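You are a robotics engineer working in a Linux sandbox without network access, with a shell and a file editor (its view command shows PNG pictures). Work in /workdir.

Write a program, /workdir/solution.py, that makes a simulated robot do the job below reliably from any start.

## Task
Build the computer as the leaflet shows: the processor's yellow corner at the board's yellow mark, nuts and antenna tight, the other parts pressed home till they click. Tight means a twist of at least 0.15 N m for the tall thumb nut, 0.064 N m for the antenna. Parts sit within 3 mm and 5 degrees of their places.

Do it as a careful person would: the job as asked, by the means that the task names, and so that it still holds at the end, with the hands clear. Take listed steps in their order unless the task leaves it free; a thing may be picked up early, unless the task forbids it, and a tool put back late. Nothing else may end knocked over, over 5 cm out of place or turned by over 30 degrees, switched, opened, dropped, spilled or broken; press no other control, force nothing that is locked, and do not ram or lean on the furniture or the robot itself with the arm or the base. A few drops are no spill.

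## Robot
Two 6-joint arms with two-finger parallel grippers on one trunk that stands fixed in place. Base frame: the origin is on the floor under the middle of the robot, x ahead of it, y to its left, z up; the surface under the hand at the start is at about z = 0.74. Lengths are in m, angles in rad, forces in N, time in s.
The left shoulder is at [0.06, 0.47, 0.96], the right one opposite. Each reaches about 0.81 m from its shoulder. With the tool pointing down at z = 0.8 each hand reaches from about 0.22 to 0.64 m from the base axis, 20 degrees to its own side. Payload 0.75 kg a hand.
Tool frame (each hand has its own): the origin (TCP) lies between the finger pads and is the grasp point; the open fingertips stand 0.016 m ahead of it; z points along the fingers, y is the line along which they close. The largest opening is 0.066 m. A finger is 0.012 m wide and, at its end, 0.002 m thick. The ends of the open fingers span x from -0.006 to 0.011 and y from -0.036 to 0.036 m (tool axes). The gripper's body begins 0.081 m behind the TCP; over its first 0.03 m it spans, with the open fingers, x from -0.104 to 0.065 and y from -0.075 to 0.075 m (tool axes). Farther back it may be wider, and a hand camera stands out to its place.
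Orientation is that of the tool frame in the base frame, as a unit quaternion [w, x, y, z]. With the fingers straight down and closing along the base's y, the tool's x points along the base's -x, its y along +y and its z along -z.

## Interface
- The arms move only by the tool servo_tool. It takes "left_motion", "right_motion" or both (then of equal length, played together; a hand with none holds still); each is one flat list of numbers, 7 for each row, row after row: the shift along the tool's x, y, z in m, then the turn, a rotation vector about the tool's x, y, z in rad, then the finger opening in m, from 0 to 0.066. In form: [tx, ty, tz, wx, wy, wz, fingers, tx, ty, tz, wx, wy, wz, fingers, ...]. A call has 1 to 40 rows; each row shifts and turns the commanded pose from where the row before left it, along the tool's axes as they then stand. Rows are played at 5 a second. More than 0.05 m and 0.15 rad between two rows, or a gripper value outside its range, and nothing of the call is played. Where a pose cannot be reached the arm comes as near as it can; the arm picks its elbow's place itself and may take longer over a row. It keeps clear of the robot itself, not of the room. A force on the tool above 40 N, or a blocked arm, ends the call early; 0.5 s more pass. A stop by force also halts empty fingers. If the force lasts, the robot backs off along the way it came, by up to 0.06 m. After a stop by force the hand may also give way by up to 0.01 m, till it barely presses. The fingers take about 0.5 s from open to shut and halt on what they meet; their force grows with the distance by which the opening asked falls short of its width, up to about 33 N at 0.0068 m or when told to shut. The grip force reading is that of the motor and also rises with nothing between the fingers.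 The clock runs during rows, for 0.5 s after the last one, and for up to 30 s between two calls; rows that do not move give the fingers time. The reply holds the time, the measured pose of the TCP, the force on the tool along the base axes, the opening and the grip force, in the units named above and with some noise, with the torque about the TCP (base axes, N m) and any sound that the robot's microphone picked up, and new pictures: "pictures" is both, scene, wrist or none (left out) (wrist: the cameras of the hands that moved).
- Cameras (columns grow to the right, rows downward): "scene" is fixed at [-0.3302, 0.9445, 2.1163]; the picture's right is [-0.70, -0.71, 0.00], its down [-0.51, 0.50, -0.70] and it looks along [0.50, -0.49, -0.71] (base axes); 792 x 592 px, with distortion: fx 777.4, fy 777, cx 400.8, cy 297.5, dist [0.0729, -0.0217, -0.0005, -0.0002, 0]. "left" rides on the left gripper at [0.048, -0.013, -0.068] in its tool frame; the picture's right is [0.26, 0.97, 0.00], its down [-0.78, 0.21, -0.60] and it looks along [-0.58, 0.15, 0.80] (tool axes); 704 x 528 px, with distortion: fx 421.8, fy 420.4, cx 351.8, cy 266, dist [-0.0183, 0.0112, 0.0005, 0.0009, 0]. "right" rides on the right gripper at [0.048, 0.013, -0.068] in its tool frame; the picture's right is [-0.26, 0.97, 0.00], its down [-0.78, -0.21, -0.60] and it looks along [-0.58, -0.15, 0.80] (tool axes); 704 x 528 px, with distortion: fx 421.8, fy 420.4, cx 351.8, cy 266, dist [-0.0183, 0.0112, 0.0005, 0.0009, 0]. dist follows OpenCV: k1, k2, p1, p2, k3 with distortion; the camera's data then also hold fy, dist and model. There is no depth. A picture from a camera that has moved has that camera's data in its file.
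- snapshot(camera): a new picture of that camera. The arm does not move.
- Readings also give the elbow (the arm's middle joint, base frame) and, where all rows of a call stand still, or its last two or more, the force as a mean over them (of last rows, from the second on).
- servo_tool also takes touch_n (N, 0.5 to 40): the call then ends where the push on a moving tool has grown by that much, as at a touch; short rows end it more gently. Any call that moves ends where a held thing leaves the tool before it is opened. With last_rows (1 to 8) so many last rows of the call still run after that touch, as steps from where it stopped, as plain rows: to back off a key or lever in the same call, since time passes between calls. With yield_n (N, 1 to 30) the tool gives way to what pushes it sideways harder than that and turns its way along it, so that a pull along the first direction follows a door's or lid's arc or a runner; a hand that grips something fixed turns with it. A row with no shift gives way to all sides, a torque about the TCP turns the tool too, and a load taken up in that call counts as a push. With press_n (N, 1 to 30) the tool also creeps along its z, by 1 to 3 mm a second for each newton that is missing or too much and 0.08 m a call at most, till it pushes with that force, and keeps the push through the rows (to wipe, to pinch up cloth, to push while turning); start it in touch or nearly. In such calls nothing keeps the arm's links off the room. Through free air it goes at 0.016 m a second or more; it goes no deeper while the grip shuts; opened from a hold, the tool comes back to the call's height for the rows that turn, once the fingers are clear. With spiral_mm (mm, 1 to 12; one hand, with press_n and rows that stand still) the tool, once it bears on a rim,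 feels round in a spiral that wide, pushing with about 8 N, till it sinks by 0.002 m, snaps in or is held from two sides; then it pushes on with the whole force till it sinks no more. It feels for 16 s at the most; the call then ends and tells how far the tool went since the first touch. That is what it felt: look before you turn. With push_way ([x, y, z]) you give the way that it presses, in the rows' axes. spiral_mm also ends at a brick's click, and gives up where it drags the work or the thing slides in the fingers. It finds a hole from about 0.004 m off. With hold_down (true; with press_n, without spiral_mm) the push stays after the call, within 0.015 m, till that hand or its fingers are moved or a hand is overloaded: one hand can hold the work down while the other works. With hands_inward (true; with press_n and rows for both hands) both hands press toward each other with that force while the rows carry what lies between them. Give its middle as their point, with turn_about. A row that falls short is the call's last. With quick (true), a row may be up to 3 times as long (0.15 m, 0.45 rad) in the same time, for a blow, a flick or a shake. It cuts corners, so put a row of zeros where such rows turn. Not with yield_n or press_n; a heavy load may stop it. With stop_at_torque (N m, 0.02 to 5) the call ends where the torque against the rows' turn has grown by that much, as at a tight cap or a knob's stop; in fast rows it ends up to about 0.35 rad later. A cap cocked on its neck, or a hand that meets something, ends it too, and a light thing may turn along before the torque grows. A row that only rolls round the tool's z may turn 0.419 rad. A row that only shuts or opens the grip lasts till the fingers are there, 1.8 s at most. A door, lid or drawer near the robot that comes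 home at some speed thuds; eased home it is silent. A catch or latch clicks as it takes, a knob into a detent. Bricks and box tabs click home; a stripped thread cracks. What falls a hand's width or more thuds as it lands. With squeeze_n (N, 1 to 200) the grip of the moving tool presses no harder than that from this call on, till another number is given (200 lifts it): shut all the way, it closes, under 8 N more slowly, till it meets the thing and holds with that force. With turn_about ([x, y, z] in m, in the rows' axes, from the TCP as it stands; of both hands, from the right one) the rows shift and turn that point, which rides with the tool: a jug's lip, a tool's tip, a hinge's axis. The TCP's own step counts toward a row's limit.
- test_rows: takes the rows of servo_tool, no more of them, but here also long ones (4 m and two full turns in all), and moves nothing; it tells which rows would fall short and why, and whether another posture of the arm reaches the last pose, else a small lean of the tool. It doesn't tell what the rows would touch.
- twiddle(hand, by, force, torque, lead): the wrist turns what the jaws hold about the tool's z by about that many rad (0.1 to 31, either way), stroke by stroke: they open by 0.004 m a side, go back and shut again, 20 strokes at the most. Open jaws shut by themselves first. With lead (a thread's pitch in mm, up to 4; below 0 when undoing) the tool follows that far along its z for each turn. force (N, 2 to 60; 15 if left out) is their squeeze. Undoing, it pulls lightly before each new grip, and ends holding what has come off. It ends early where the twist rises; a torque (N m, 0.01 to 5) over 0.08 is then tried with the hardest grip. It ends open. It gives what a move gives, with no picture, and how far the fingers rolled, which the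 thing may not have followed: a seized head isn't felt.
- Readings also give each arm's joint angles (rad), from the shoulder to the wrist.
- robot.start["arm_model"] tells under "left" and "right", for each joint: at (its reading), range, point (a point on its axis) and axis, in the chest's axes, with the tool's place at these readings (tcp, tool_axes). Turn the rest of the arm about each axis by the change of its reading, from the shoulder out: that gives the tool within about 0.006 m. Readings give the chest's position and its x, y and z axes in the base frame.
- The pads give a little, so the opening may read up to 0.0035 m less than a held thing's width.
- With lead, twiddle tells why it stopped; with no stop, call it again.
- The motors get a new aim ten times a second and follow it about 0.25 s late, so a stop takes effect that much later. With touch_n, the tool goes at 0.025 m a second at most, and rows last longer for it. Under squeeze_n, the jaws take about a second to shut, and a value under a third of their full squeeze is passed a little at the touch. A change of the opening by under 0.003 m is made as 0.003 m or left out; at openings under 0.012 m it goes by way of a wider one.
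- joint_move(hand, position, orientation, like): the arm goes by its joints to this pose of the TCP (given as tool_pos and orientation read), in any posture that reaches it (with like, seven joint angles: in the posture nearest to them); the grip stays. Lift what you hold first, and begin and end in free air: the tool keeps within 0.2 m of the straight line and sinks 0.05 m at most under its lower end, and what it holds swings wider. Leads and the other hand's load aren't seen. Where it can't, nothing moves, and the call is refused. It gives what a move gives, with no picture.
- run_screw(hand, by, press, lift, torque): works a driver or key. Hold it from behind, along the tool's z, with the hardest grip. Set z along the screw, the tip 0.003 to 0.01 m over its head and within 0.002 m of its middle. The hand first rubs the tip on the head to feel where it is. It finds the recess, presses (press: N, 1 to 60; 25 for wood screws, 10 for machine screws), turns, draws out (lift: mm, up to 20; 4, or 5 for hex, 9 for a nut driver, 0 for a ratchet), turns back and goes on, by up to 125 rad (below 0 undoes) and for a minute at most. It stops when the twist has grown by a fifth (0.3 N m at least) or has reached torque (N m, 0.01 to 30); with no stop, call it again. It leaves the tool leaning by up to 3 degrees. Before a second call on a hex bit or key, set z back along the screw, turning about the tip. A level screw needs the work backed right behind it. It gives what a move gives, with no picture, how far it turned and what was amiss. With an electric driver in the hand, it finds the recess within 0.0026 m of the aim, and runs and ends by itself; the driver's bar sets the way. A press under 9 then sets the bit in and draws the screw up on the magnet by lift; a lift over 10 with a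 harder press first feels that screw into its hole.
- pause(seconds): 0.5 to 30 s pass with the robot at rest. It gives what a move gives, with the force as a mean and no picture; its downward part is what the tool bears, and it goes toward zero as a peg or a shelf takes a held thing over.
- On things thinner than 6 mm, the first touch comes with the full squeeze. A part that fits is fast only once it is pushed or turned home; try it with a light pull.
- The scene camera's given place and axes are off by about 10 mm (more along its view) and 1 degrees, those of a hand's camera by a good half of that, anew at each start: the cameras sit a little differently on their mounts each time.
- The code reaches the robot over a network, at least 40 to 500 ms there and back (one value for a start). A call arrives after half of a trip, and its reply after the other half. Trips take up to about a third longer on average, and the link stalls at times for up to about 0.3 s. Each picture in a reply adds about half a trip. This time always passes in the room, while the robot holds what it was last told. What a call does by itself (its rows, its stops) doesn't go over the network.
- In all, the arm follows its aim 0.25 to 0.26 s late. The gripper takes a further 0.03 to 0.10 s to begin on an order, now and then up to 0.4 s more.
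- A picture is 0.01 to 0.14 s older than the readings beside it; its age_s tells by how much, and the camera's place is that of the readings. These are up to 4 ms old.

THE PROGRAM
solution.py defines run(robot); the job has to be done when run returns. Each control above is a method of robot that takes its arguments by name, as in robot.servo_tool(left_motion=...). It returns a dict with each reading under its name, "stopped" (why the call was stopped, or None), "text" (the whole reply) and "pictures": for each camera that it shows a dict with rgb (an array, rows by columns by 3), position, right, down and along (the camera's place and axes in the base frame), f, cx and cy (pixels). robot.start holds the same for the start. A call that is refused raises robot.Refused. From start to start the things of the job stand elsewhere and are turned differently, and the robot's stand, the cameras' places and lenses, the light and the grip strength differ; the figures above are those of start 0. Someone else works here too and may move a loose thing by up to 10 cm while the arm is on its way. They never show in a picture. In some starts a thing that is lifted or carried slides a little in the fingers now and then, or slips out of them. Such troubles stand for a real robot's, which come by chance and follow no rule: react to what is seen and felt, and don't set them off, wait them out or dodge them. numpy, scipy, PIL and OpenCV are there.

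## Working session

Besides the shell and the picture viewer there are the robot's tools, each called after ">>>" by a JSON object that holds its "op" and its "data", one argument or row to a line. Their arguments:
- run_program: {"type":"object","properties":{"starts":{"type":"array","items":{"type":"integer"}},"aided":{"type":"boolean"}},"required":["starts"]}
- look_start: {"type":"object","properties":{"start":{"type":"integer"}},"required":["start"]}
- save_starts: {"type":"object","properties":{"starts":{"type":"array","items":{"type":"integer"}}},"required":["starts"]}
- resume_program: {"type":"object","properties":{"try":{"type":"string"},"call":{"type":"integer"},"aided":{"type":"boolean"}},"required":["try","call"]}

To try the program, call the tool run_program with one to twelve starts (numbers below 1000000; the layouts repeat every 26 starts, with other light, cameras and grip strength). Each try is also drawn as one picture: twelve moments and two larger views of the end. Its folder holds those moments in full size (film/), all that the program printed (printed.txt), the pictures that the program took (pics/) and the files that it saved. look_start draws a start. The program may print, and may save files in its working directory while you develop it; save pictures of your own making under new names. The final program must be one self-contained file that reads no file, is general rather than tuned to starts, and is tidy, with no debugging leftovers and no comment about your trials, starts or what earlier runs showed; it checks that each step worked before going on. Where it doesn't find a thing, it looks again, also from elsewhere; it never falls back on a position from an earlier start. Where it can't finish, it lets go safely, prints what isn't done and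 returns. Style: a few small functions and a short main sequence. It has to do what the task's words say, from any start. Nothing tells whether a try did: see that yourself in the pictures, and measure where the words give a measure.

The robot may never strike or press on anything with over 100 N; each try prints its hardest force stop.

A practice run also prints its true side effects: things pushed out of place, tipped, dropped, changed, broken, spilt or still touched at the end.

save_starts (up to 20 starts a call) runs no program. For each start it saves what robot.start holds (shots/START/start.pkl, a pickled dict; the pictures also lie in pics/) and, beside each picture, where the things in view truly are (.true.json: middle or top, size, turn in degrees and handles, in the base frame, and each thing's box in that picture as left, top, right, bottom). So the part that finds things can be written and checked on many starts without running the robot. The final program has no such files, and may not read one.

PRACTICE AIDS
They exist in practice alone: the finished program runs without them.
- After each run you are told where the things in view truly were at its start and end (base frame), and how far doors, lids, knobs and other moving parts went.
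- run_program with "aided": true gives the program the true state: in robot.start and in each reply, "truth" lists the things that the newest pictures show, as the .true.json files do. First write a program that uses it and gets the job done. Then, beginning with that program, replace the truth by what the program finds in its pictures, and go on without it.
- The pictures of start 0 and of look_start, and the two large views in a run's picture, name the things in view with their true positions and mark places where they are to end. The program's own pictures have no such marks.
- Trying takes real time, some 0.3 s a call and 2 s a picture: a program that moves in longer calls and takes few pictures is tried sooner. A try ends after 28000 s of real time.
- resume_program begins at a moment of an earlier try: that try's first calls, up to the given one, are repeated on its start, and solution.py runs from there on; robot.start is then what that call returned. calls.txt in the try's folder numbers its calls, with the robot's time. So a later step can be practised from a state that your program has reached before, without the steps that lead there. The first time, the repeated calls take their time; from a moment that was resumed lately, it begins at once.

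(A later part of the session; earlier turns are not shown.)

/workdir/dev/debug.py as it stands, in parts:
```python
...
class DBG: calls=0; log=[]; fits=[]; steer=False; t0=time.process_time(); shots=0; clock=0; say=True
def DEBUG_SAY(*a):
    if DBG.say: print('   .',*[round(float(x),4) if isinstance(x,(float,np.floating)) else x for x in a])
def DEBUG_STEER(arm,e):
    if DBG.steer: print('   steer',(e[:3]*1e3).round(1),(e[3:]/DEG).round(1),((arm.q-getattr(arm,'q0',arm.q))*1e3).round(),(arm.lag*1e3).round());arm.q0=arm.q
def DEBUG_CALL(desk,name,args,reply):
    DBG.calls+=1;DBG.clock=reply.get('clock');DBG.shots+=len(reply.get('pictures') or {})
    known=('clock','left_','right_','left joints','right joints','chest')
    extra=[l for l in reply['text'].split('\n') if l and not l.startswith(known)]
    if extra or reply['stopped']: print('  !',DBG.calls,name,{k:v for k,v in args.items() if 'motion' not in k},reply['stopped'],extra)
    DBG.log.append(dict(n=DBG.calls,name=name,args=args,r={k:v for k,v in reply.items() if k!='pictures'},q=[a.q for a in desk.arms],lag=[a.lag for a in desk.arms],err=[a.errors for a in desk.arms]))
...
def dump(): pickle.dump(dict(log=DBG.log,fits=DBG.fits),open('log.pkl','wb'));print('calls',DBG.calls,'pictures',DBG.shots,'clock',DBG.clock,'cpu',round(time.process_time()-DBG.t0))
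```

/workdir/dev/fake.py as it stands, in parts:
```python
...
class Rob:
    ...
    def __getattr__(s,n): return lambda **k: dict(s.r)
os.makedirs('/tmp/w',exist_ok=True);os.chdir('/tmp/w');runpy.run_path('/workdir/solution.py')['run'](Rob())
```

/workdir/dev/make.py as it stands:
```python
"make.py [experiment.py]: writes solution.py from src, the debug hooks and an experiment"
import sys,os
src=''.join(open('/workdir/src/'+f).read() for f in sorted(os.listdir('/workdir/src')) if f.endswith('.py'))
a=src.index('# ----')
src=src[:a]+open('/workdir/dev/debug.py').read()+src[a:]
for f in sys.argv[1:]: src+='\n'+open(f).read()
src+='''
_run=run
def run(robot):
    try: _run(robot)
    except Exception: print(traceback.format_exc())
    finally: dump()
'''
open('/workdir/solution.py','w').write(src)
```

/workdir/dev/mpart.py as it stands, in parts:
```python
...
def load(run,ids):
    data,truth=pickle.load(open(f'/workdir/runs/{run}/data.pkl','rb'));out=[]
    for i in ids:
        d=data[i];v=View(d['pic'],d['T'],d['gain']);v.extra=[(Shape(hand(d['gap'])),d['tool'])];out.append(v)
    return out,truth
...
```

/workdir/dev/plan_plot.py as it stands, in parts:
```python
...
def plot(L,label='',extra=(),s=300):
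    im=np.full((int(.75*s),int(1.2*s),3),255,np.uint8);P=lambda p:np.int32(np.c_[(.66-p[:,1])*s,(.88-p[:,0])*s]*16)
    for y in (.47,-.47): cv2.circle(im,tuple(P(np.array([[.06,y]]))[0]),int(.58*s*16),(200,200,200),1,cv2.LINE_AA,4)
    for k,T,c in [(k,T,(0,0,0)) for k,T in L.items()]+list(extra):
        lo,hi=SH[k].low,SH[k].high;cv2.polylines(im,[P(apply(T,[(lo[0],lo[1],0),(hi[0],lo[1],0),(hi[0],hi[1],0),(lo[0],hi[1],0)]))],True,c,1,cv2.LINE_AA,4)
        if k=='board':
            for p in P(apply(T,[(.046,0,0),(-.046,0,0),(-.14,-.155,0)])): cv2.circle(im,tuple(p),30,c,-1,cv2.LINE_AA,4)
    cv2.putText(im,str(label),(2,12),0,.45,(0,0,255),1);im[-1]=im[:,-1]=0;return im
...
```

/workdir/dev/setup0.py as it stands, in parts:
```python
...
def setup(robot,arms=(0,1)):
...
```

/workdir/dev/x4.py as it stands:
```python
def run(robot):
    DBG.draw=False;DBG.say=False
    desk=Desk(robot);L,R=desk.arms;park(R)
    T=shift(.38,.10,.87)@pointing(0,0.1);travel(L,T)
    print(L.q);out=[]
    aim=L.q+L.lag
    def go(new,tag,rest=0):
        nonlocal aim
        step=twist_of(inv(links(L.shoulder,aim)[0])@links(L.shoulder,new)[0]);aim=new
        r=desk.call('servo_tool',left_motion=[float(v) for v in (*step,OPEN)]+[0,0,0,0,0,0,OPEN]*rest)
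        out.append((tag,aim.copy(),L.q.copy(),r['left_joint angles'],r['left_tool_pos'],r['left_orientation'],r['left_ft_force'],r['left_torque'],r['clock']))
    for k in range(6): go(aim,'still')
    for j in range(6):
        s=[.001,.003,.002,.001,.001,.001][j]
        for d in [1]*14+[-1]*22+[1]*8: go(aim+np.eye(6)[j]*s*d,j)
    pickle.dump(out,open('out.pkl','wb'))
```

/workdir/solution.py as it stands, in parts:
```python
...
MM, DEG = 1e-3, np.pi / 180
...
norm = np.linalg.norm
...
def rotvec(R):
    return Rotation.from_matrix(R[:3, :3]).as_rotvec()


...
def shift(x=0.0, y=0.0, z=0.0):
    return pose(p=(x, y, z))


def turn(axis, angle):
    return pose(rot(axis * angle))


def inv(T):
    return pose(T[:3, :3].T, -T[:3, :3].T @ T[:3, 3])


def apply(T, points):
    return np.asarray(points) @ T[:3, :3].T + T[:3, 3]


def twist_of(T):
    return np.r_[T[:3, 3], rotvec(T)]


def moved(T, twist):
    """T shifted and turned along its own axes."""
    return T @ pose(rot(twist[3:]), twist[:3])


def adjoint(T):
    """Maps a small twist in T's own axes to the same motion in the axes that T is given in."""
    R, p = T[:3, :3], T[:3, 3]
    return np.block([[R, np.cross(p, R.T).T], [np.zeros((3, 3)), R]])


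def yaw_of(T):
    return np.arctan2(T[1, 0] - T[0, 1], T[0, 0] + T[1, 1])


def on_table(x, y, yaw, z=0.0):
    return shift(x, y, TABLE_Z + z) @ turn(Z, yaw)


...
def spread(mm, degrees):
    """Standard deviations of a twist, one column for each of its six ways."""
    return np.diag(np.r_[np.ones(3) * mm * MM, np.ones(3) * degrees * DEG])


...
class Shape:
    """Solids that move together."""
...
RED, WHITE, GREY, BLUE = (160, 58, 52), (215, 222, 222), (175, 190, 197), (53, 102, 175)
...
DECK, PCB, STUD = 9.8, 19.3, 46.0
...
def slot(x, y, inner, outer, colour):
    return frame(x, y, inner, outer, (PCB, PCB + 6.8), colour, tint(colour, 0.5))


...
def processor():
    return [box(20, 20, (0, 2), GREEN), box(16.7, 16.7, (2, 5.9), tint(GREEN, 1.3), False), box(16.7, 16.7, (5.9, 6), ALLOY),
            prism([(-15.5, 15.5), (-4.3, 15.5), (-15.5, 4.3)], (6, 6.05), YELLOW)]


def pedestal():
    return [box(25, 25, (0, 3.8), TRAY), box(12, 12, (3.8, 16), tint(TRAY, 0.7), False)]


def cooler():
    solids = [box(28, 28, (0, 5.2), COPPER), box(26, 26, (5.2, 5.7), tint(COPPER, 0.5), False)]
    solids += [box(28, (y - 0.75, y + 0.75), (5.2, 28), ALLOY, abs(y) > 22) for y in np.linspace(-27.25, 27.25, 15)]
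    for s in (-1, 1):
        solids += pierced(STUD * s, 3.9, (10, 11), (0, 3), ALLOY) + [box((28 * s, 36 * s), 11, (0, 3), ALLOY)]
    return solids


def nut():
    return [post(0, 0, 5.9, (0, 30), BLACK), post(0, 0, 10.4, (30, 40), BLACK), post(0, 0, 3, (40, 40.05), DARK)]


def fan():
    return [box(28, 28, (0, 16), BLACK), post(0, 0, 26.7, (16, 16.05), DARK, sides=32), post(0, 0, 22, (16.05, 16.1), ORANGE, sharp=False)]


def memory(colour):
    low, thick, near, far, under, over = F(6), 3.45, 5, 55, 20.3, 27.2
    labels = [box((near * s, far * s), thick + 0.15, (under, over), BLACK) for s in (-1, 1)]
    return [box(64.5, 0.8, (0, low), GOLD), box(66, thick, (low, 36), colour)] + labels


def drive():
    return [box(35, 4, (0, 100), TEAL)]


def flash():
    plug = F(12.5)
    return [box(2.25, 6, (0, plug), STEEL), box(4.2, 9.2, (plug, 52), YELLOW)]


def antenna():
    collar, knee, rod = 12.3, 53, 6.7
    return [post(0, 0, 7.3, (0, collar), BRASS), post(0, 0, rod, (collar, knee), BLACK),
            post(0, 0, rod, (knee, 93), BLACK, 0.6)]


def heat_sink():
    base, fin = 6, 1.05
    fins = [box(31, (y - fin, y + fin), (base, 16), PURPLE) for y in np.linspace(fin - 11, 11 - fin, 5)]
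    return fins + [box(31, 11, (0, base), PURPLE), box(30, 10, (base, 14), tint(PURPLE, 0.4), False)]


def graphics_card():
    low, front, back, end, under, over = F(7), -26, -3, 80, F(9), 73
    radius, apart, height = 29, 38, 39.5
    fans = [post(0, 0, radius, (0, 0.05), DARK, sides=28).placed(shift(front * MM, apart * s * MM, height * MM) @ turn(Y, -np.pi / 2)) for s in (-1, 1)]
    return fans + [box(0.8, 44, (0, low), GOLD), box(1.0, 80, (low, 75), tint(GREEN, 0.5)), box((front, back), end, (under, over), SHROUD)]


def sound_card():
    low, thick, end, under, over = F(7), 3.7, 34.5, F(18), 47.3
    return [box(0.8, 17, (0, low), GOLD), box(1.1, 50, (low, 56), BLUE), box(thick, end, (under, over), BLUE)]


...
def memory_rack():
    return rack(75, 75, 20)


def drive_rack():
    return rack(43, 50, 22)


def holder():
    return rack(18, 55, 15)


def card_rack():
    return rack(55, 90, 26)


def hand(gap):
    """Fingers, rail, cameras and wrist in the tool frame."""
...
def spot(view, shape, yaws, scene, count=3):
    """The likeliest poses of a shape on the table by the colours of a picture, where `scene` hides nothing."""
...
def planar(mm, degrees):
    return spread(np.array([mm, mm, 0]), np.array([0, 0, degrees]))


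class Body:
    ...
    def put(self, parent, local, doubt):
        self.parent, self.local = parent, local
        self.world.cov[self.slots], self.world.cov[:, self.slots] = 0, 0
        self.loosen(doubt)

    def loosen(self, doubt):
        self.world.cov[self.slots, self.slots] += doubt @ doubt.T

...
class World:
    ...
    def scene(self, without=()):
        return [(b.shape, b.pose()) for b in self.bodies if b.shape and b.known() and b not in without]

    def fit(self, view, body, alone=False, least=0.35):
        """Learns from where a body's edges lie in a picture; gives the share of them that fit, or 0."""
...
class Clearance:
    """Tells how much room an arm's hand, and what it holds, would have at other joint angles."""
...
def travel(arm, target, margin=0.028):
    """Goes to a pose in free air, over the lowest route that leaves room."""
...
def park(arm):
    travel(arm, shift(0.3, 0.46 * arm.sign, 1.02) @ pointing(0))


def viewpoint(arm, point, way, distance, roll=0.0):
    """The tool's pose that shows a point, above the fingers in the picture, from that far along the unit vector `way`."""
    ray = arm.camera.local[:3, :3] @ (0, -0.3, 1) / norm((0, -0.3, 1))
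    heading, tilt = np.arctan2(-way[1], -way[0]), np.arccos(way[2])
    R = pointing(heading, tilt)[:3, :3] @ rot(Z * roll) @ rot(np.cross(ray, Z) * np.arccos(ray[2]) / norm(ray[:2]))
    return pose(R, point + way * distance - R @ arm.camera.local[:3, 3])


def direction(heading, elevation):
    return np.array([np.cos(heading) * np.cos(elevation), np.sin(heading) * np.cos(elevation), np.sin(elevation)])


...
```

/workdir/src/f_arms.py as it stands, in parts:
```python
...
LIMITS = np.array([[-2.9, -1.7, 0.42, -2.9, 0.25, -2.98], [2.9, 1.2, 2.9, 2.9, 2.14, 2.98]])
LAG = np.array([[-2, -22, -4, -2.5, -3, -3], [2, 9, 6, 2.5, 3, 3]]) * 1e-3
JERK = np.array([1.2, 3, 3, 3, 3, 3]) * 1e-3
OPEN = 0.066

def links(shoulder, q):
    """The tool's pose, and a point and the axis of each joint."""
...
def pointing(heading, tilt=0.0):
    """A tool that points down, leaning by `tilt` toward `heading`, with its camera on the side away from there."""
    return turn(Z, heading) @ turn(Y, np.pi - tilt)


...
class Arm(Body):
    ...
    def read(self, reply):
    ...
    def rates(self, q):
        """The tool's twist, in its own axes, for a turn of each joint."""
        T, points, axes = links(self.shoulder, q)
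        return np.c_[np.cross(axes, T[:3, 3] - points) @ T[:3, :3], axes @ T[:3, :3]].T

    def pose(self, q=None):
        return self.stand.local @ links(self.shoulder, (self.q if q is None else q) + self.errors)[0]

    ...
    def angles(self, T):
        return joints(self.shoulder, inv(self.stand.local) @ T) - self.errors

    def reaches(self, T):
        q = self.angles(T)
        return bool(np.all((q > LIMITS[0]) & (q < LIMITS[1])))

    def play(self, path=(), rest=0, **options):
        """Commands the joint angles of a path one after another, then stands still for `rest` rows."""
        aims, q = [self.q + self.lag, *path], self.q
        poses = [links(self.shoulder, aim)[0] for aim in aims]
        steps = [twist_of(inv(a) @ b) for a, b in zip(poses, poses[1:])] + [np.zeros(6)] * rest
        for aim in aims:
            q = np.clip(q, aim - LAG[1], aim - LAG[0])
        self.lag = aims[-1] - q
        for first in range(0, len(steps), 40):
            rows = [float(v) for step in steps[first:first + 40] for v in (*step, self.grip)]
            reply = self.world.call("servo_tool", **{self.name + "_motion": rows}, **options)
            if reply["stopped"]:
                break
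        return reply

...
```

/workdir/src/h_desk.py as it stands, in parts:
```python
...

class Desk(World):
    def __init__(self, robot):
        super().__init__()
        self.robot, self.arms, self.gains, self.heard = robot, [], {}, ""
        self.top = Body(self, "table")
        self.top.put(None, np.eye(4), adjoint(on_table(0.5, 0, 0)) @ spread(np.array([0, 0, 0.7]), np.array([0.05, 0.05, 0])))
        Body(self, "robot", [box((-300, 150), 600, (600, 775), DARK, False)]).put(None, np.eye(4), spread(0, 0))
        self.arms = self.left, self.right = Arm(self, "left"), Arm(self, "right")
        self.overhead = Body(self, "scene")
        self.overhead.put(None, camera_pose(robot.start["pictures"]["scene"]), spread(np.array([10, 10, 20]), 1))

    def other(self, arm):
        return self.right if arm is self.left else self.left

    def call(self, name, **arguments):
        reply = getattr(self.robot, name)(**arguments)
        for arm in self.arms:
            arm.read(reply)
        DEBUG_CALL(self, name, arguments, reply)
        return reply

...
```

View /workdir/dev/s.png

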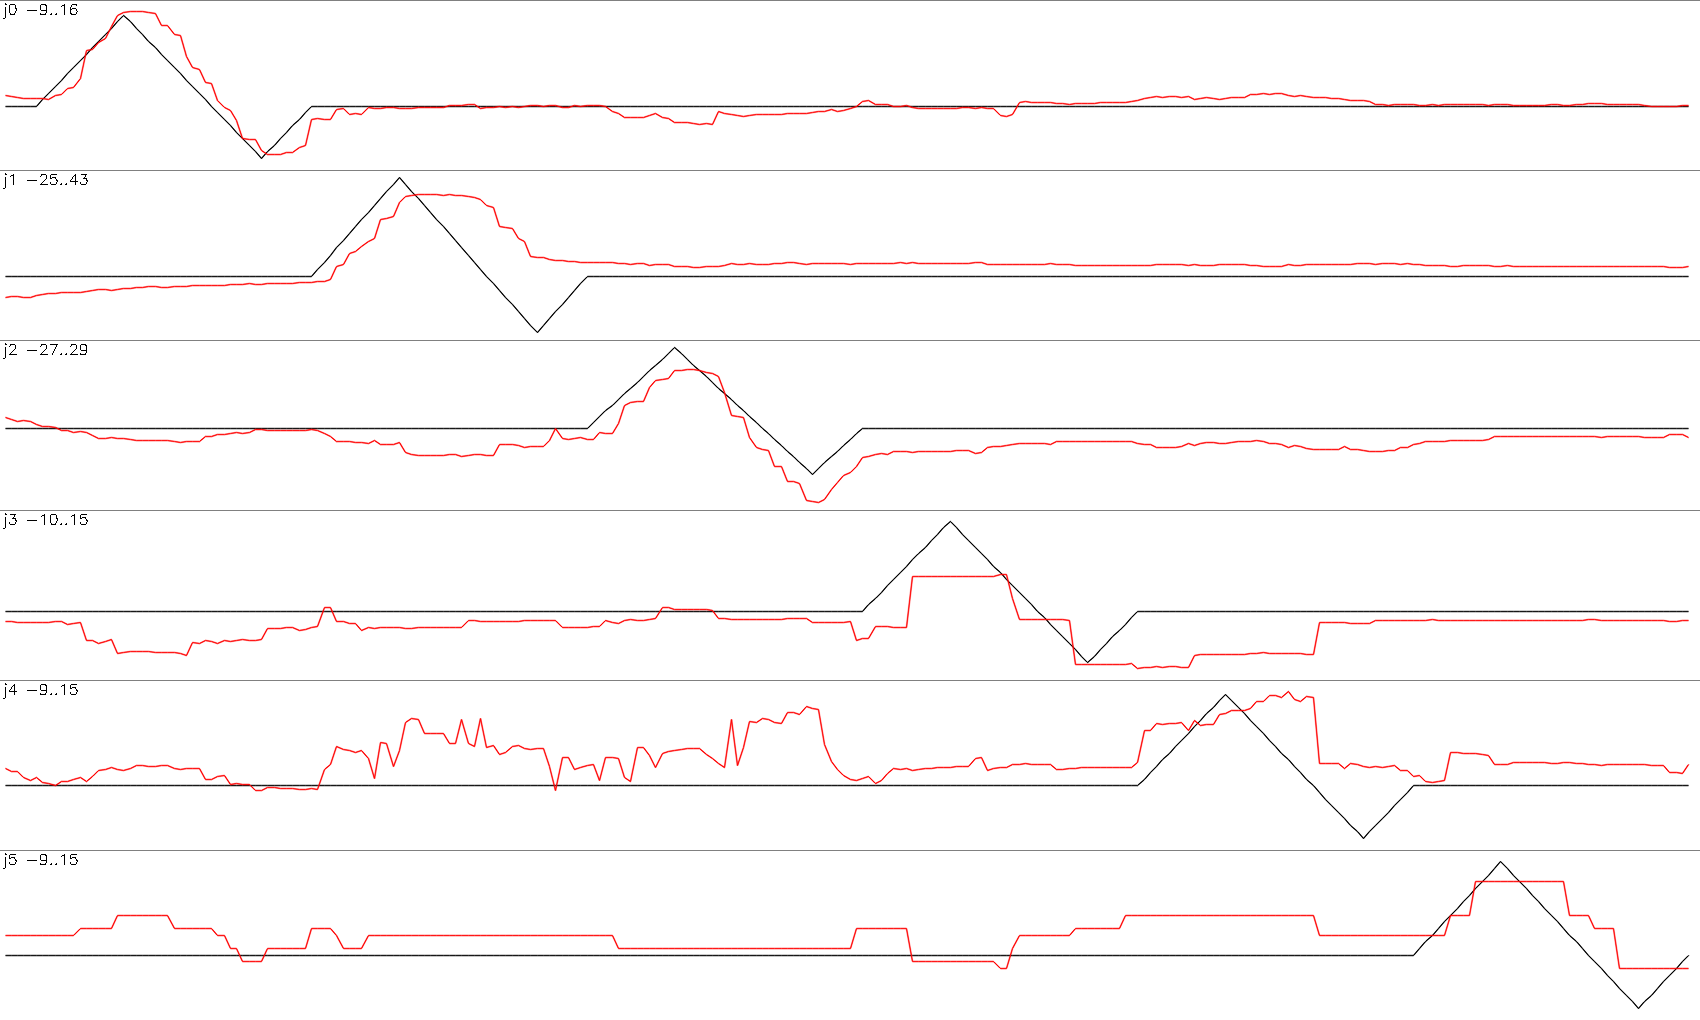

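```bash
cd /workdir && python3 - <<'E'
s=open('dev/x4.py').read()
s=s.replace("[float(v) for v in (*step,OPEN)]+[0,0,0,0,0,0,OPEN]*rest","[float(v) for v in (*step,OPEN)]+[0,0,0,0,0,.06,OPEN,0,0,0,0,0,-.06,OPEN]")
open('dev/x4.py','w').write(s)
E
python3 dev/make.py dev/x4.py && python3 dev/fake.py 3 | tail -1
cat > dev/p4.py <<'E'
import pickle,numpy as np,sys,glob
sys.path.insert(0,'dev');from plot import plot
o=pickle.load(open(sorted(glob.glob('runs/*/out.pkl'))[-1],'rb'))
A=np.array([x[1] for x in o]);Q=np.array([x[2] for x in o])
plot([[(A[:,j]-A[0,j])*1e3,(Q[:,j]-A[0,j])*1e3] for j in range(6)],W=1400,H=140)
E
```

```text
calls 272 pictures 816 clock 0.0 cpu 0
```

>>> {"op": "run_program", "data": {
  "starts": [6]
}}

```text
start 6: the program ran to its end; ended at 322 s after 272 calls; force stops 0; side effects: none; picture: runs/014_start6/film.png
truly, at the start (base frame, m): processor middle [0.645, 0.212, 0.759], turned -108.0 degrees; cooler middle [0.605, 0.324, 0.754], turned -96.0 degrees; tall thumb nut middle [0.641, 0.413, 0.76], turned -113.0 degrees; tall thumb nut middle [0.49, 0.41, 0.76], turned -116.0 degrees; cooler fan middle [0.594, 0.478, 0.748], turned -100.0 degrees; red memory stick middle [0.422, 0.313, 0.763], turned -85.0 degrees; white memory stick middle [0.419, 0.351, 0.763], turned -85.0 degrees; white memory stick middle [0.426, 0.276, 0.763], turned -85.0 degrees; red memory stick middle [0.429, 0.238, 0.763], turned -85.0 degrees; graphics card middle [0.67, -0.311, 0.782], turned -94.0 degrees; sound card middle [0.621, -0.308, 0.773], turned -94.0 degrees; teal drive middle [0.515, -0.223, 0.794], turned -72.0 degrees; teal drive middle [0.53, -0.269, 0.794], turned -72.0 degrees; purple heat sink middle [0.476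, -0.349, 0.748], turned -92.0 degrees; yellow flash stick middle [0.38, -0.195, 0.77], turned -58.0 degrees; antenna middle [0.412, -0.246, 0.801], turned -58.0 degrees
truly, at the end (base frame, m): processor middle [0.645, 0.212, 0.759], turned -108.0 degrees; cooler middle [0.605, 0.324, 0.754], turned -96.0 degrees; tall thumb nut middle [0.641, 0.413, 0.76], turned -113.0 degrees; tall thumb nut middle [0.49, 0.41, 0.76], turned -116.0 degrees; cooler fan middle [0.594, 0.478, 0.748], turned -100.0 degrees; red memory stick middle [0.422, 0.313, 0.763], turned -85.0 degrees; white memory stick middle [0.419, 0.351, 0.763], turned -85.0 degrees; white memory stick middle [0.426, 0.276, 0.763], turned -85.0 degrees; red memory stick middle [0.429, 0.238, 0.763], turned -85.0 degrees; graphics card middle [0.67, -0.311, 0.782], turned -94.0 degrees; sound card middle [0.621, -0.308, 0.773], turned -94.0 degrees; teal drive middle [0.515, -0.223, 0.794], turned -72.0 degrees; teal drive middle [0.53, -0.269, 0.794], turned -72.0 degrees; purple heat sink middle [0.476, -0.349, 0.748], turned -92.0 degrees; yellow flash stick middle [0.38, -0.195, 0.77], turned -58.0 degrees; antenna middle [0.412, -0.246, 0.801], turned -58.0 degrees
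[-0.891  0.531  1.463  0.093  1.093 -0.93 ]
calls 272 pictures 0 clock 321.9 cpu 1
```

```bash
cd /workdir && python3 dev/p4.py
```

```text
(no output)
```

View /workdir/dev/s.png

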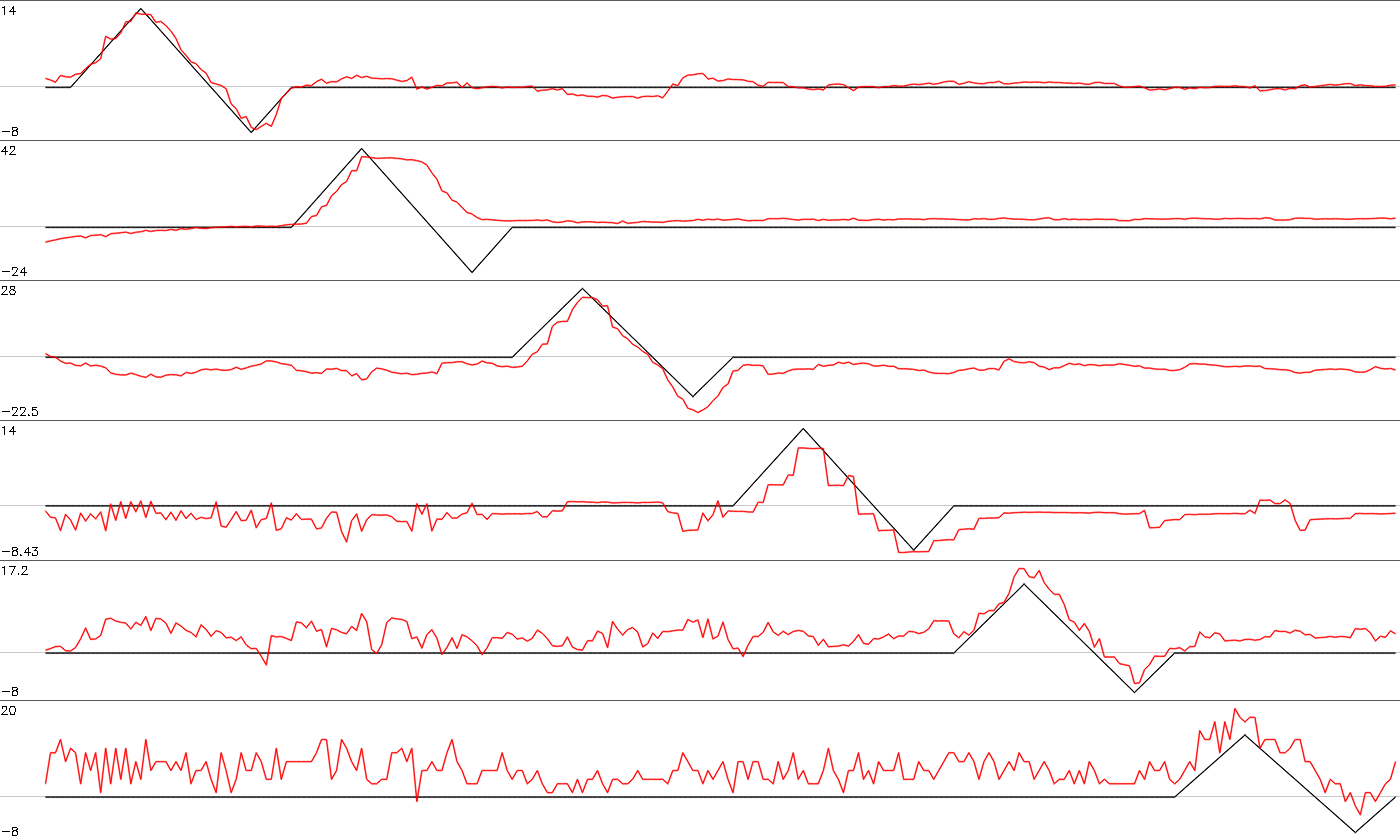

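```bash
cd /workdir && python3 - <<'E'
import re
s=open('src/f_arms.py').read()
s=s.replace('''LAG = np.array([[-2, -22, -4, -2.5, -3, -3], [2, 9, 6, 2.5, 3, 3]]) * 1e-3
JERK = np.array([1.2, 3, 3, 3, 3, 3]) * 1e-3
''','''LAG = np.array([[-0.7, -26, -1.5, -1, -0.5, 0], [0.7, 5, 1.5, 1, 0.5, 0]]) * 1e-3
STIFFNESS = np.array([280, 220, 450, 23, 107, 15])
''')
a=s.index('    def play(self')
s=s[:a]+'''    def play(self, path=(), rest=0, wiggle=0.0, **options):
        """Commands the joint angles of a path one after another, then stands still for `rest` rows.

        The robot leaves out tiny changes of its aim; a wiggle of the wrist makes it take them up.
        """
        aims, q = [self.q + self.lag, *path], self.q
        if wiggle:
            aims += [aims[-1] + np.eye(6)[5] * wiggle, aims[-1]]
        poses = [links(self.shoulder, aim)[0] for aim in aims]
        steps = [twist_of(inv(a) @ b) for a, b in zip(poses, poses[1:])] + [np.zeros(6)] * rest
        for aim in aims:
            q = np.clip(q, aim - LAG[1], aim - LAG[0])
        self.lag = aims[-1] - q
        for first in range(0, len(steps), 40):
            rows = [float(v) for step in steps[first:first + 40] for v in (*step, self.grip)]
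            reply = self.world.call("servo_tool", **{self.name + "_motion": rows}, **options)
            if reply["stopped"]:
                break
        return reply

    def rows_to(self, stops, pace=0.04, load=0.0):
        """The commands that lead through stops (joint angles), each joint ahead by what its friction and load cost."""
        path, q, aim = [], self.q, self.q + self.lag
        for stop in stops:
            goal = stop + load + np.where(np.abs(stop - q) < 0.001, np.clip(aim - q, *LAG), np.where(stop > q, LAG[1], LAG[0]))
            poses = [links(self.shoulder, aim + (goal - aim) * k / 8)[0] for k in range(9)]
            longest = max(np.max(norm(twist_of(inv(a) @ b).reshape(2, 3), axis=1) / (pace, 0.135)) for a, b in zip(poses, poses[1:]))
            path += list(np.linspace(aim, goal, int(8 * longest) + 2)[1:])
            q, aim = stop, goal
        return path

    def line(self, target, spacing):
        T = self.pose()
        step = twist_of(inv(T) @ target)
        count = int(norm(step[:3]) / spacing) + 1
        return [self.angles(moved(T, step * k / count)) for k in range(1, count + 1)]

    def glide(self, target, pace=0.012, **options):
        """Moves the tool along a straight line."""
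        return self.play(self.rows_to(self.line(target, pace), 1.5 * pace), **options)

    def bear(self, target, force=0.0, point=(0, 0, 0), pace=3 * MM, **options):
        """Heads for a pose against whatever is in the way, pushing down on `point` (tool axes) with a further force."""
        push = -force * self.pose()[2, :3]
        load = self.rates(self.q).T @ np.r_[push, np.cross(point, push)] / STIFFNESS
        path = self.rows_to([self.angles(target)], pace, load)
        reply = self.play(path, **{"rest": 2, **options})
        if not reply["stopped"]:
            self.lag = path[-1] - self.q
        return reply

    def steer(self, target, point=(0, 0, 0), within=0.5 * MM, slack=1.5 * MM, tries=8):
        """Brings `point` (tool axes) to its place at the target pose, level `within` and in height within `slack`."""
        for _ in range(tries):
            T = self.pose()
            there = apply(T, point)
            weigh = np.diag(1 / np.r_[within, within, slack, [0.8 * DEG] * 3])
            error = weigh @ np.r_[apply(target, point) - there, rotvec(target @ inv(T))]
            DEBUG_STEER(self, error / np.diag(weigh))
            if norm(error) < 1.2:
                return True
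            J = weigh @ adjoint(shift(*-there) @ T) @ self.rates(self.q + self.errors)
            change = np.linalg.lstsq(J * (1, 0, 1, 1, 1, 1), error, rcond=1e-6)[0]
            if norm(J @ change - error) > 0.7:
                change = np.linalg.lstsq(J, error, rcond=1e-6)[0]
            self.play(self.rows_to([self.q + change * (0.7 if norm(error) < 3 else 1)]), wiggle=0.04)
        return False

    def fingers(self, gap, **options):
        self.grip = float(np.clip(gap, 0, OPEN))
        return self.play(rest=3, **options)
'''
open('src/f_arms.py','w').write(s)

s=open('src/h_desk.py').read()
s=s.replace('''class Desk(World):''','''class Thing(Body):
    """Something that stands on the table, for which `arm` is responsible; it looks the same after `turns` about z."""

    def __init__(self, desk, name, solids, arm, turns=2):
        super().__init__(desk, name, solids)
        self.arm, self.turns, self.home = arm, turns, None


class Part(Thing):
    """It goes to `seat` on the board, `depth` mm into its seat, and is gripped `height` mm over its foot, where it is `width` mm wide."""

    def __init__(self, desk, name, solids, arm, seat, depth, height, width, turns=2, rack=None, rest=(0, 0, 0)):
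        super().__init__(desk, name, solids, arm, turns)
        self.seat, self.depth = shift(*np.multiply(seat[:3], MM)) @ turn(Z, seat[3] * DEG), depth * MM
        self.height, self.width, self.done = height * MM, width * MM, False
        if rack:
            self.put(rack, shift(*np.multiply(rest[:3], MM)) @ turn(Z, rest[3] * DEG), spread(0.3, 0.4))


def kit(desk):
    """The racks, and the parts in the order of the leaflet."""
    left, right = desk.arms
    racks = chip_rack, sticks, drives, plugs, cards = [
        Thing(desk, "processor stand", pedestal(), left, 4), Thing(desk, "memory rack", memory_rack(), left, 1),
        Thing(desk, "drive rack", drive_rack(), right), Thing(desk, "holder", holder(), right, 1), Thing(desk, "card rack", card_rack(), right, 1)]
    parts = [Part(desk, "processor", processor(), left, (0, 0, 22, 0), 2.9, 1, 40, 1, chip_rack, (0, 0, 16, 0)),
             Part(desk, "cooler", cooler(), left, (0, 0, 28, 0), 13.3, 14, 56),
             *[Part(desk, "thumb nut", nut(), left, (x, 0, 31, 0), 10.3, 29, 21, 0) for x in (STUD, -STUD)],
             Part(desk, "fan", fan(), left, (0, 0, 56, 0), 0, 4, 56, 4)]
    for name, colour, slot_y, rack_y in (("white", WHITE, -58, -19), ("white", WHITE, 58, 57), ("red", RED, -81, -57), ("red", RED, 81, 19)):
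        parts.append(Part(desk, name + " memory stick", memory(colour), left, (-2, slot_y, 20, 0), 6, 21, 7, 2, sticks, (0, rack_y, 5, 0)))
    parts += [Part(desk, "drive", drive(), right, (20, -151.4 + 15.5 * s, 12, 0), 20, 78, 8, 2, drives, (0, 24 * s, 4, 0)) for s in (1, -1)]
    parts += [Part(desk, "flash stick", flash(), right, (-80, -155, 11, 0), 11, 32, 8.4, 2, plugs, (0, 30, 4, 0)),
              Part(desk, "heat sink", heat_sink(), right, (-122, -96, PCB, 0), 2.6, 5, 22),
              Part(desk, "antenna", antenna(), right, (-140, -155, 19.8, 0), 7, 40, 13.4, 0, plugs, (0, -30, 15, 0)),
              Part(desk, "graphics card", graphics_card(), right, (-90, 20, 20, 0), 6, 52, 27, 1, cards, (26, 0, 5, 0)),
              Part(desk, "sound card", sound_card(), right, (-150, 35, 20, 0), 6, 32, 7.4, 1, cards, (-36, 0, 5, 0))]
    return racks, parts


class Desk(World):''')
s=s.replace('''spread(np.array([10, 10, 20]), 1))
''','''spread(np.array([10, 10, 20]), 1))
        self.board = Thing(self, "board", board(), self.left, 1)
        self.racks, self.parts = kit(self)
''')
s=s.replace('''            arm.read(reply)
''','''            arm.read(reply)
        self.heard += reply["text"]
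''')
open('src/h_desk.py','w').write(s)
E
cat >> dev/debug.py <<'E'
def keep(desk,tag=''):
    B=desk.bodies;plain=lambda v:v is None or isinstance(v,(int,float,bool,np.ndarray,np.floating))
    skip=('seat','depth','height','width','turns','sign')
    st=dict(start=DBG.start,calls=DBG.calls,cov=desk.cov,gains={B.index(k):v for k,v in desk.gains.items()},
      bodies=[(b.parent and B.index(b.parent),{k:v for k,v in vars(b).items() if plain(v) and k not in skip and k not in('parent','shape')}) for b in B])
    pickle.dump(st,open(f'k{DBG.calls}.pkl','wb'));print('== kept',DBG.calls,tag,'t',DBG.clock)
def restore(robot):
    import base64,zlib,types
    st=pickle.loads(zlib.decompress(base64.b85decode(STATE)));DBG.start=st['start'];DBG.calls=st['calls']
    desk=Desk(types.SimpleNamespace(start=st['start']));desk.robot=robot;B=desk.bodies;desk.cov=st['cov'];desk.gains={B[k]:v for k,v in st['gains'].items()}
    for b,(p,d) in zip(B,st['bodies']): b.parent=None if p is None else B[p];vars(b).update(d)
    for a in desk.arms: a.shape=Shape(hand(a.gap))
    return desk
def begin(robot):
    DBG.start={**{k:v for k,v in robot.start.items() if k!='truth'},'pictures':{c:{k:v for k,v in p.items() if k!='rgb'} for c,p in robot.start['pictures'].items()}}
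def show(T): return (twist_of(T)/np.repeat([MM,DEG],3)).round(1)
def st(tag,arm): print(tag,'#',DBG.calls,'p',(arm.pose()[:3,3]*1e3).round(1),'lag',(arm.lag*1e3).round(),'F',arm.force,'gap',round(arm.gap*1e3,1))
E
python3 - <<'E'
s=open('/workdir/dev/debug.py').read()
s=s.replace("    if extra or reply['stopped']:","    DBG.truth=reply.get('truth') or getattr(DBG,'truth',None);extra=[l for l in extra if not l.startswith('truth')]\n    if extra or reply['stopped']:")
open('/workdir/dev/debug.py','w').write(s)
open('/workdir/dev/make.py','w').write('''"make.py [experiment.py ...] [state.pkl]: writes solution.py from src, the debug hooks and an experiment"
import sys,os,base64,zlib
src=''.join(open('/workdir/src/'+f).read() for f in sorted(os.listdir('/workdir/src')) if f.endswith('.py'))
a=src.index('# ----')
src=src[:a]+open('/workdir/dev/debug.py').read()+src[a:]+'\\nSTATE=None\\n'
for f in sys.argv[1:]: src+='\\nSTATE=%r\\n'%base64.b85encode(zlib.compress(open(f,'rb').read())) if f.endswith('.pkl') else '\\n'+open(f).read()
src+=\'\'\'
_run=run
def run(robot):
    try:
        if not STATE: begin(robot)
        _run(robot)
    except Exception: print(traceback.format_exc())
    finally: dump()
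\'\'\'
open('/workdir/solution.py','w').write(src)
''')
open('/workdir/dev/setup0.py','w').write('''def setup(robot):
    desk=Desk(robot)
    truth=robot.start['truth'];truth=truth['things'] if isinstance(truth,dict) else truth
    for arm in desk.arms:
        desk.fit(desk.view(arm.camera,robot.start),arm)
        park(arm);arm.fingers(0.025);desk.fit(desk.view(arm.camera),arm);arm.fingers(OPEN)
    v=desk.view(desk.overhead);B=desk.board
    def at(*names,i=None):
        g=[t for t in truth if t['name'] in names];g=g if i is None else g[i:i+1]
        return on_table(*np.mean([t['centre'] for t in g],0)[:2],(g[0]['yaw']+90)*DEG)
    P=desk.parts
    for b,T in zip(desk.racks+[P[1],P[2],P[3],P[4],P[12]],[at('processor'),at('red memory stick','white memory stick'),at('teal drive'),at('yellow flash stick','antenna'),at('graphics card','sound card')@shift(.011),
        at('cooler'),at('tall thumb nut',i=0),at('tall thumb nut',i=1),at('cooler fan'),at('purple heat sink')]): b.put(desk.top,T,planar(4,2));b.home=T
    B.put(desk.top,spot(v,B.shape,np.arange(-45,46,15)*DEG,desk.scene())[0][1],planar(25,6));desk.fit(v,B,least=.2)
    for arm in desk.arms:
        for h,e,d,r in ((160,60,.33,0),(110,70,.25,40),(190,45,.25,-30),(140,80,.2,-40)):
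            T=viewpoint(arm,apply(B.pose(),(-.08,arm.sign*.04-.02,.015)),direction(h*DEG*arm.sign,e*DEG),d,r*DEG)
            if arm.reaches(T) and Clearance(arm)(arm.angles(T))>.03: travel(arm,T);w=desk.view(arm.camera);desk.fit(w,B)
        print(arm.name,arm.errors/DEG,np.sqrt(np.diag(desk.cov)[arm.slots])/DEG,B.pose()[:3,3],yaw_of(B.pose())/DEG)
        park(arm)
    B.home=B.pose()
    return desk
def true_of(desk,part):
    t=DBG.truth;t=t['things'] if isinstance(t,dict) else t
    c=apply(part.pose(),(part.shape.low+part.shape.high)/2);g=[x for x in t if part.name.split()[-1] in x['name']]
    if not g: return 'no truth'
    x=min(g,key=lambda x:norm(c-x['centre']));return x['name'],(apply(inv(desk.board.pose()),x['centre'])*1e3).round(1),'est-true',((c-x['centre'])*1e3).round(1),x['yaw'],x['tilt']
''')
E
cat > src/i_skills.py <<'E'


# ---------------------------------------------------------------- taking and moving things

TIP = np.array([3.6, 0, 17.6]) * MM


class Failed(Exception):
    pass


def pinch(point, heading, lean):
    """The tool's pose with the lowest corner of its fingertips at a point."""
    return shift(*point) @ shift(z=5 * MM * abs(np.sin(lean))) @ pointing(heading, lean) @ shift(*-TIP)


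def up(T, height):
    return shift(z=height) @ T


def look(arm, *bodies):
    """Fits bodies to a new picture of the arm's camera; gives the worst fit."""
    view = arm.world.view(arm.camera)
    return min([arm.world.fit(view, body) for body in bodies])


def hang(part, parent, doubt):
    part.put(parent, inv(parent.pose()) @ part.pose(), doubt)


def reach_for(arm, thing, grip, width):
    """Brings the open fingers round a thing, to the pose `grip` in its frame, looking on the way."""
    root = thing.parent if isinstance(thing.parent, Thing) else thing
    rise = thing.shape.high[2] - apply(grip, TIP)[2]
    arm.grip = OPEN
    travel(arm, up(thing.pose() @ grip, rise + 0.03))
    root.loosen(planar(3, 2))
    if not look(arm, root):
        raise Failed("I cannot see the " + thing.name)
    arm.grip = min(OPEN, width + 0.018)
    arm.glide(up(thing.pose() @ grip, rise + 0.008))
    look(arm, root)
    arm.steer(up(thing.pose() @ grip, rise + 0.006), TIP, 1.0 * MM, 3 * MM)
    arm.glide(up(thing.pose() @ grip, 1 * MM), 0.006)
    arm.steer(thing.pose() @ grip, TIP, 0.8 * MM, 0.7 * MM)
    DEBUG_SAY("at grip", show(inv(thing.pose() @ grip) @ arm.pose()))


def draw_board(desk, goal):
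    """Pulls the board by the rib of its long card slot."""
    arm, board = desk.left, desk.board
    grip = pinch((-0.09, -0.021, (PCB + 1.5) * MM), -np.pi / 2, 0.5)
    reach_for(arm, board, grip, 0.009)
    arm.fingers(0)
    hold = inv(arm.pose()) @ board.pose()
    for _ in range(30):
        T = arm.pose()
        way = (goal @ inv(hold) - T)[:3, 3] * (1, 1, 0)
        if norm(way) < 0.006:
            break
        aim = arm.q + arm.lag + arm.angles(shift(*way * min(1, 0.04 / norm(way))) @ T) - arm.q
        arm.play(np.linspace(arm.q + arm.lag, aim, 7)[1:], rest=1)
        arm.lag = aim - arm.q
        st("pull", arm)
    arm.bear(arm.pose())
    board.put(desk.top, on_table(*(arm.pose() @ hold)[:2, 3], yaw_of(arm.pose() @ hold)), planar(4, 3))
    arm.fingers(0.025)
    arm.glide(up(arm.pose(), 0.05))
    look(arm, board)


def pick(arm, part, grip, lift):
    reach_for(arm, part, grip, part.width)
    arm.fingers(0)
    arm.play(rest=2)
    st("shut", arm)
    hang(part, arm, spread(1.5, 2))
    arm.glide(up(arm.pose(), lift), 0.005)
    st("lifted", arm)
    before = part.local
    look(arm, part)
    DEBUG_SAY("in hand", show(inv(before) @ part.local), "grip", show(inv(grip) @ inv(part.local)))
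E
cat > dev/x5.py <<'E'
def run(robot):
    DBG.draw=False
    desk=setup(robot);keep(desk,'setup');DBG.draw=True;L,R=desk.arms;B=desk.board;DBG.steer=True
    draw_board(desk,on_table(.39,B.pose()[1,3],0));print(B.pose()[:3,3],yaw_of(B.pose())/DEG)
    DBG.draw=False
    for arm in (L,R):
        for h,e,d,r in ((150,70,.28,0),(100,60,.2,40)):
            T=viewpoint(arm,apply(B.pose(),(-.03,arm.sign*.04-.02,.015)),direction(h*DEG*arm.sign,e*DEG),d,r*DEG)
            if arm.reaches(T) and Clearance(arm)(arm.angles(T))>.03: travel(arm,T);look(arm,B)
        park(arm)
    print(B.pose()[:3,3],yaw_of(B.pose())/DEG);keep(desk,'drawn')
E
python3 dev/make.py dev/setup0.py dev/x5.py && python3 dev/fake.py 6 | tail -12
```

```text
    ~~~~^^^^^^^
  File "/workdir/solution.py", line 1097, in run
    draw_board(desk,on_table(.39,B.pose()[1,3],0));print(B.pose()[:3,3],yaw_of(B.pose())/DEG)
    ~~~~~~~~~~^^^^^^^^^^^^^^^^^^^^^^^^^^^^^^^^^^^^
  File "/workdir/solution.py", line 1033, in draw_board
    reach_for(arm, board, grip, 0.009)
    ~~~~~~~~~^^^^^^^^^^^^^^^^^^^^^^^^^
  File "/workdir/solution.py", line 1019, in reach_for
    raise Failed("I cannot see the " + thing.name)
<run_path>.Failed: I cannot see the board

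calls 24 pictures 72 clock 0.0 cpu 5
```

```bash
cd /workdir && python3 - <<'E'
s=open('dev/fake.py').read()
s=s.replace("runpy.run_path('/workdir/solution.py')['run'](Rob())","""g={'__name__':'sol'};exec(compile(open('/workdir/solution.py').read(),'solution.py','exec'),g)
real=g['World'].fit
g['World'].fit=lambda s,v,b,*a,**k: real(s,v,b,*a,**k) if v.camera.name=='scene' else 1.0
g['run'](Rob())""")
open('dev/fake.py','w').write(s)
E
python3 dev/fake.py 6 | tail -8
```

```text
   . left travel [0.343 0.108 0.87 ] spare 0.012 1
   . left travel [0.3  0.46 1.02] spare 0.012 1
   . right travel [ 0.321 -0.041  0.949] spare 0.012 1
   . right travel [ 0.369 -0.063  0.864] spare 0.012 1
   . right travel [ 0.3  -0.46  1.02] spare 0.012 1
[0.39  0.047 0.74 ] -0.20408100630135115
== kept 48 drawn t 0.0
calls 48 pictures 144 clock 0.0 cpu 2
```

>>> {"op": "run_program", "data": {
  "starts": [6],
  "aided": true
}}

```text
start 6: the program ran to its end; ended at 119 s after 63 calls; force stops 0; side effects: none; picture: runs/015_start6/film.png
truly, at the start (base frame, m): processor middle [0.645, 0.212, 0.759], turned -108.0 degrees; cooler middle [0.605, 0.324, 0.754], turned -96.0 degrees; tall thumb nut middle [0.641, 0.413, 0.76], turned -113.0 degrees; tall thumb nut middle [0.49, 0.41, 0.76], turned -116.0 degrees; cooler fan middle [0.594, 0.478, 0.748], turned -100.0 degrees; red memory stick middle [0.422, 0.313, 0.763], turned -85.0 degrees; white memory stick middle [0.419, 0.351, 0.763], turned -85.0 degrees; white memory stick middle [0.426, 0.276, 0.763], turned -85.0 degrees; red memory stick middle [0.429, 0.238, 0.763], turned -85.0 degrees; graphics card middle [0.67, -0.311, 0.782], turned -94.0 degrees; sound card middle [0.621, -0.308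, 0.773], turned -94.0 degrees; teal drive middle [0.515, -0.223, 0.794], turned -72.0 degrees; teal drive middle [0.53, -0.269, 0.794], turned -72.0 degrees; purple heat sink middle [0.476, -0.349, 0.748], turned -92.0 degrees; yellow flash stick middle [0.38, -0.195, 0.77], turned -58.0 degrees; antenna middle [0.412, -0.246, 0.801], turned -58.0 degrees
truly, at the end (base frame, m): processor middle [0.645, 0.212, 0.759], turned -108.0 degrees; cooler middle [0.605, 0.324, 0.754], turned -96.0 degrees; tall thumb nut middle [0.641, 0.413, 0.76], turned -113.0 degrees; tall thumb nut middle [0.49, 0.41, 0.76], turned -116.0 degrees; cooler fan middle [0.594, 0.478, 0.748], turned -100.0 degrees; red memory stick middle [0.422, 0.313, 0.763], turned -85.0 degrees; white memory stick middle [0.419, 0.351, 0.763], turned -85.0 degrees; white memory stick middle [0.426, 0.276, 0.763], turned -85.0 degrees; red memory stick middle [0.429, 0.238, 0.763], turned -85.0 degrees; graphics card middle [0.67, -0.311, 0.782], turned -94.0 degrees; sound card middle [0.621, -0.308, 0.773], turned -94.0 degrees; teal drive middle [0.515, -0.223, 0.794], turned -72.0 degrees; teal drive middle [0.53, -0.269, 0.794], turned -72.0 degrees; purple heat sink middle [0.476, -0.349, 0.748], turned -92.0 degrees; yellow flash stick middle [0.38, -0.195, 0.77], turned -58.0 degrees; antenna middle [0.412, -0.246, 0.801], turned -58.0 degrees
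1.  5. -2. -0.  0.  0.]
   steer [0.3 0.1 1.2] [ 0.1 -0.1 -0.5] [ -0.   0.  -0.   1.   1. -11.] [-1.  5. -2.  1.  0.  0.]
   steer [ 1.2  0.2 -0.2] [-0.1  0.1  0.7] [-0.  0. -6.  2. 12. 16.] [-0.  5. -2.  1.  0.  0.]
   steer [ 0.2 -0.3  1. ] [-0.1  0.1 -0.1] [  0.  -0.   4.   2.  -9. -12.] [ 1.  5. -1.  1. -0.  0.]
   steer [ 0.6  0.9 -0.1] [ 0.1 -0.   0.1] [-0.  1. -4. -4.  4.  3.] [ 1.  5. -2. -1.  0.  0.]
   steer [0.7 0.  0.8] [0.  0.1 0.4] [ 1.  1.  1. -0.  1.  7.] [ 1.  5. -2.  1.  0.  0.]
   . at grip [ 0.9 -0.1  1.  -0.   0.  -0.3]
pull # 37 p [468.8  35.8 779.1] lag [-34.  -6.  22.  -9.   5. -12.] F [23.8 -8.9  0.1] gap 8.7
pull # 38 p [434.5  38.3 779.3] lag [-45.  -3.  17. -14.  14.   4.] F [19.3 -3.5 -0.2] gap 8.7
pull # 39 p [398.3  36.2 779.3] lag [-51.  -5.  20. -18.  15.  17.] F [18.4  0.5  0.6] gap 8.7
pull # 40 p [358.8  32.7 779.2] lag [-53.  -4.  17. -12.  16.  18.] F [20.1 -0.7 -0.2] gap 8.9
pull # 41 p [320.7  27.6 779.4] lag [-54.  -5.  20. -21.  18.  27.] F [18.9 -0.7  1.4] gap 8.9
pull # 42 p [292.3  23.7 779.2] lag [-40.  -3.  18. -28.  10.  42.] F [16.2 -2.9 -1.2] gap 8.7
pull # 43 p [291.4  23.8 779.2] lag [-23.   3.   7. -32.  15.  56.] F [ 4.5  3.4 -0.3] gap 8.7
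pull # 44 p [291.2  23.4 779.3] lag [-10.   6.   2. -19.   5.  45.] F [-0.3  6.   4. ] gap 8.9
pull # 45 p [291.6  23.2 779.4] lag [  5.   9.  -3. -14.   1.  53.] F [-9.1 10.7  4.4] gap 8.9
pull # 46 p [291.9  23.  779.2] lag [ 19.  10.  -5. -15.  -7.  59.] F [-14.9  12.2   6. ] gap 8.9
pull # 47 p [294.5  22.4 779.1] lag [ 30.   9.  -2. -14. -12.  60.] F [-19.2  10.8   7.1] gap 9.1
pull # 48 p [297.1  22.8 779.3] lag [ 37.   7.   2. -15. -13.  65.] F [-17.9   6.8   6.4] gap 9.1
   . fit 52 left board 0.9 900 u 1.5 [ 0.4 -0.8  0.4  0.   0.1  1.7]
[0.386 0.041 0.74 ] 2.984830320000265
   . left travel [0.324 0.087 0.939] spare 0.0091 1
   . fit 54 left board 0.89 900 u 1.0 [-0.5  0.5 -0.5  0.   0.1  0. ]
   . left travel [0.34  0.089 0.86 ] spare 0.012 1
   . fit 56 left board 0.84 900 u 1.1 [ 0.5 -0.4  0.2 -0.1 -0.  -0. ]
   . left travel [0.3  0.46 1.02] spare 0.012 1
   . right travel [ 0.325 -0.05   0.951] spare 0.012 1
   . fit 59 right board 0.86 900 u 1.7 [ 0.1  0.4 -0.6 -0.   0.  -0.2]
   . right travel [ 0.372 -0.071  0.866] spare 0.012 1
   . fit 61 right board 0.87 900 u 1.6 [ 0.6 -0.1  0.2 -0.1 -0.  -0.1]
   . right travel [ 0.3  -0.46  1.02] spare 0.012 1
[0.385 0.041 0.74 ] 2.958984898097472
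== kept 62 drawn t 119.2
calls 62 pictures 14 clock 119.2 cpu 4
```

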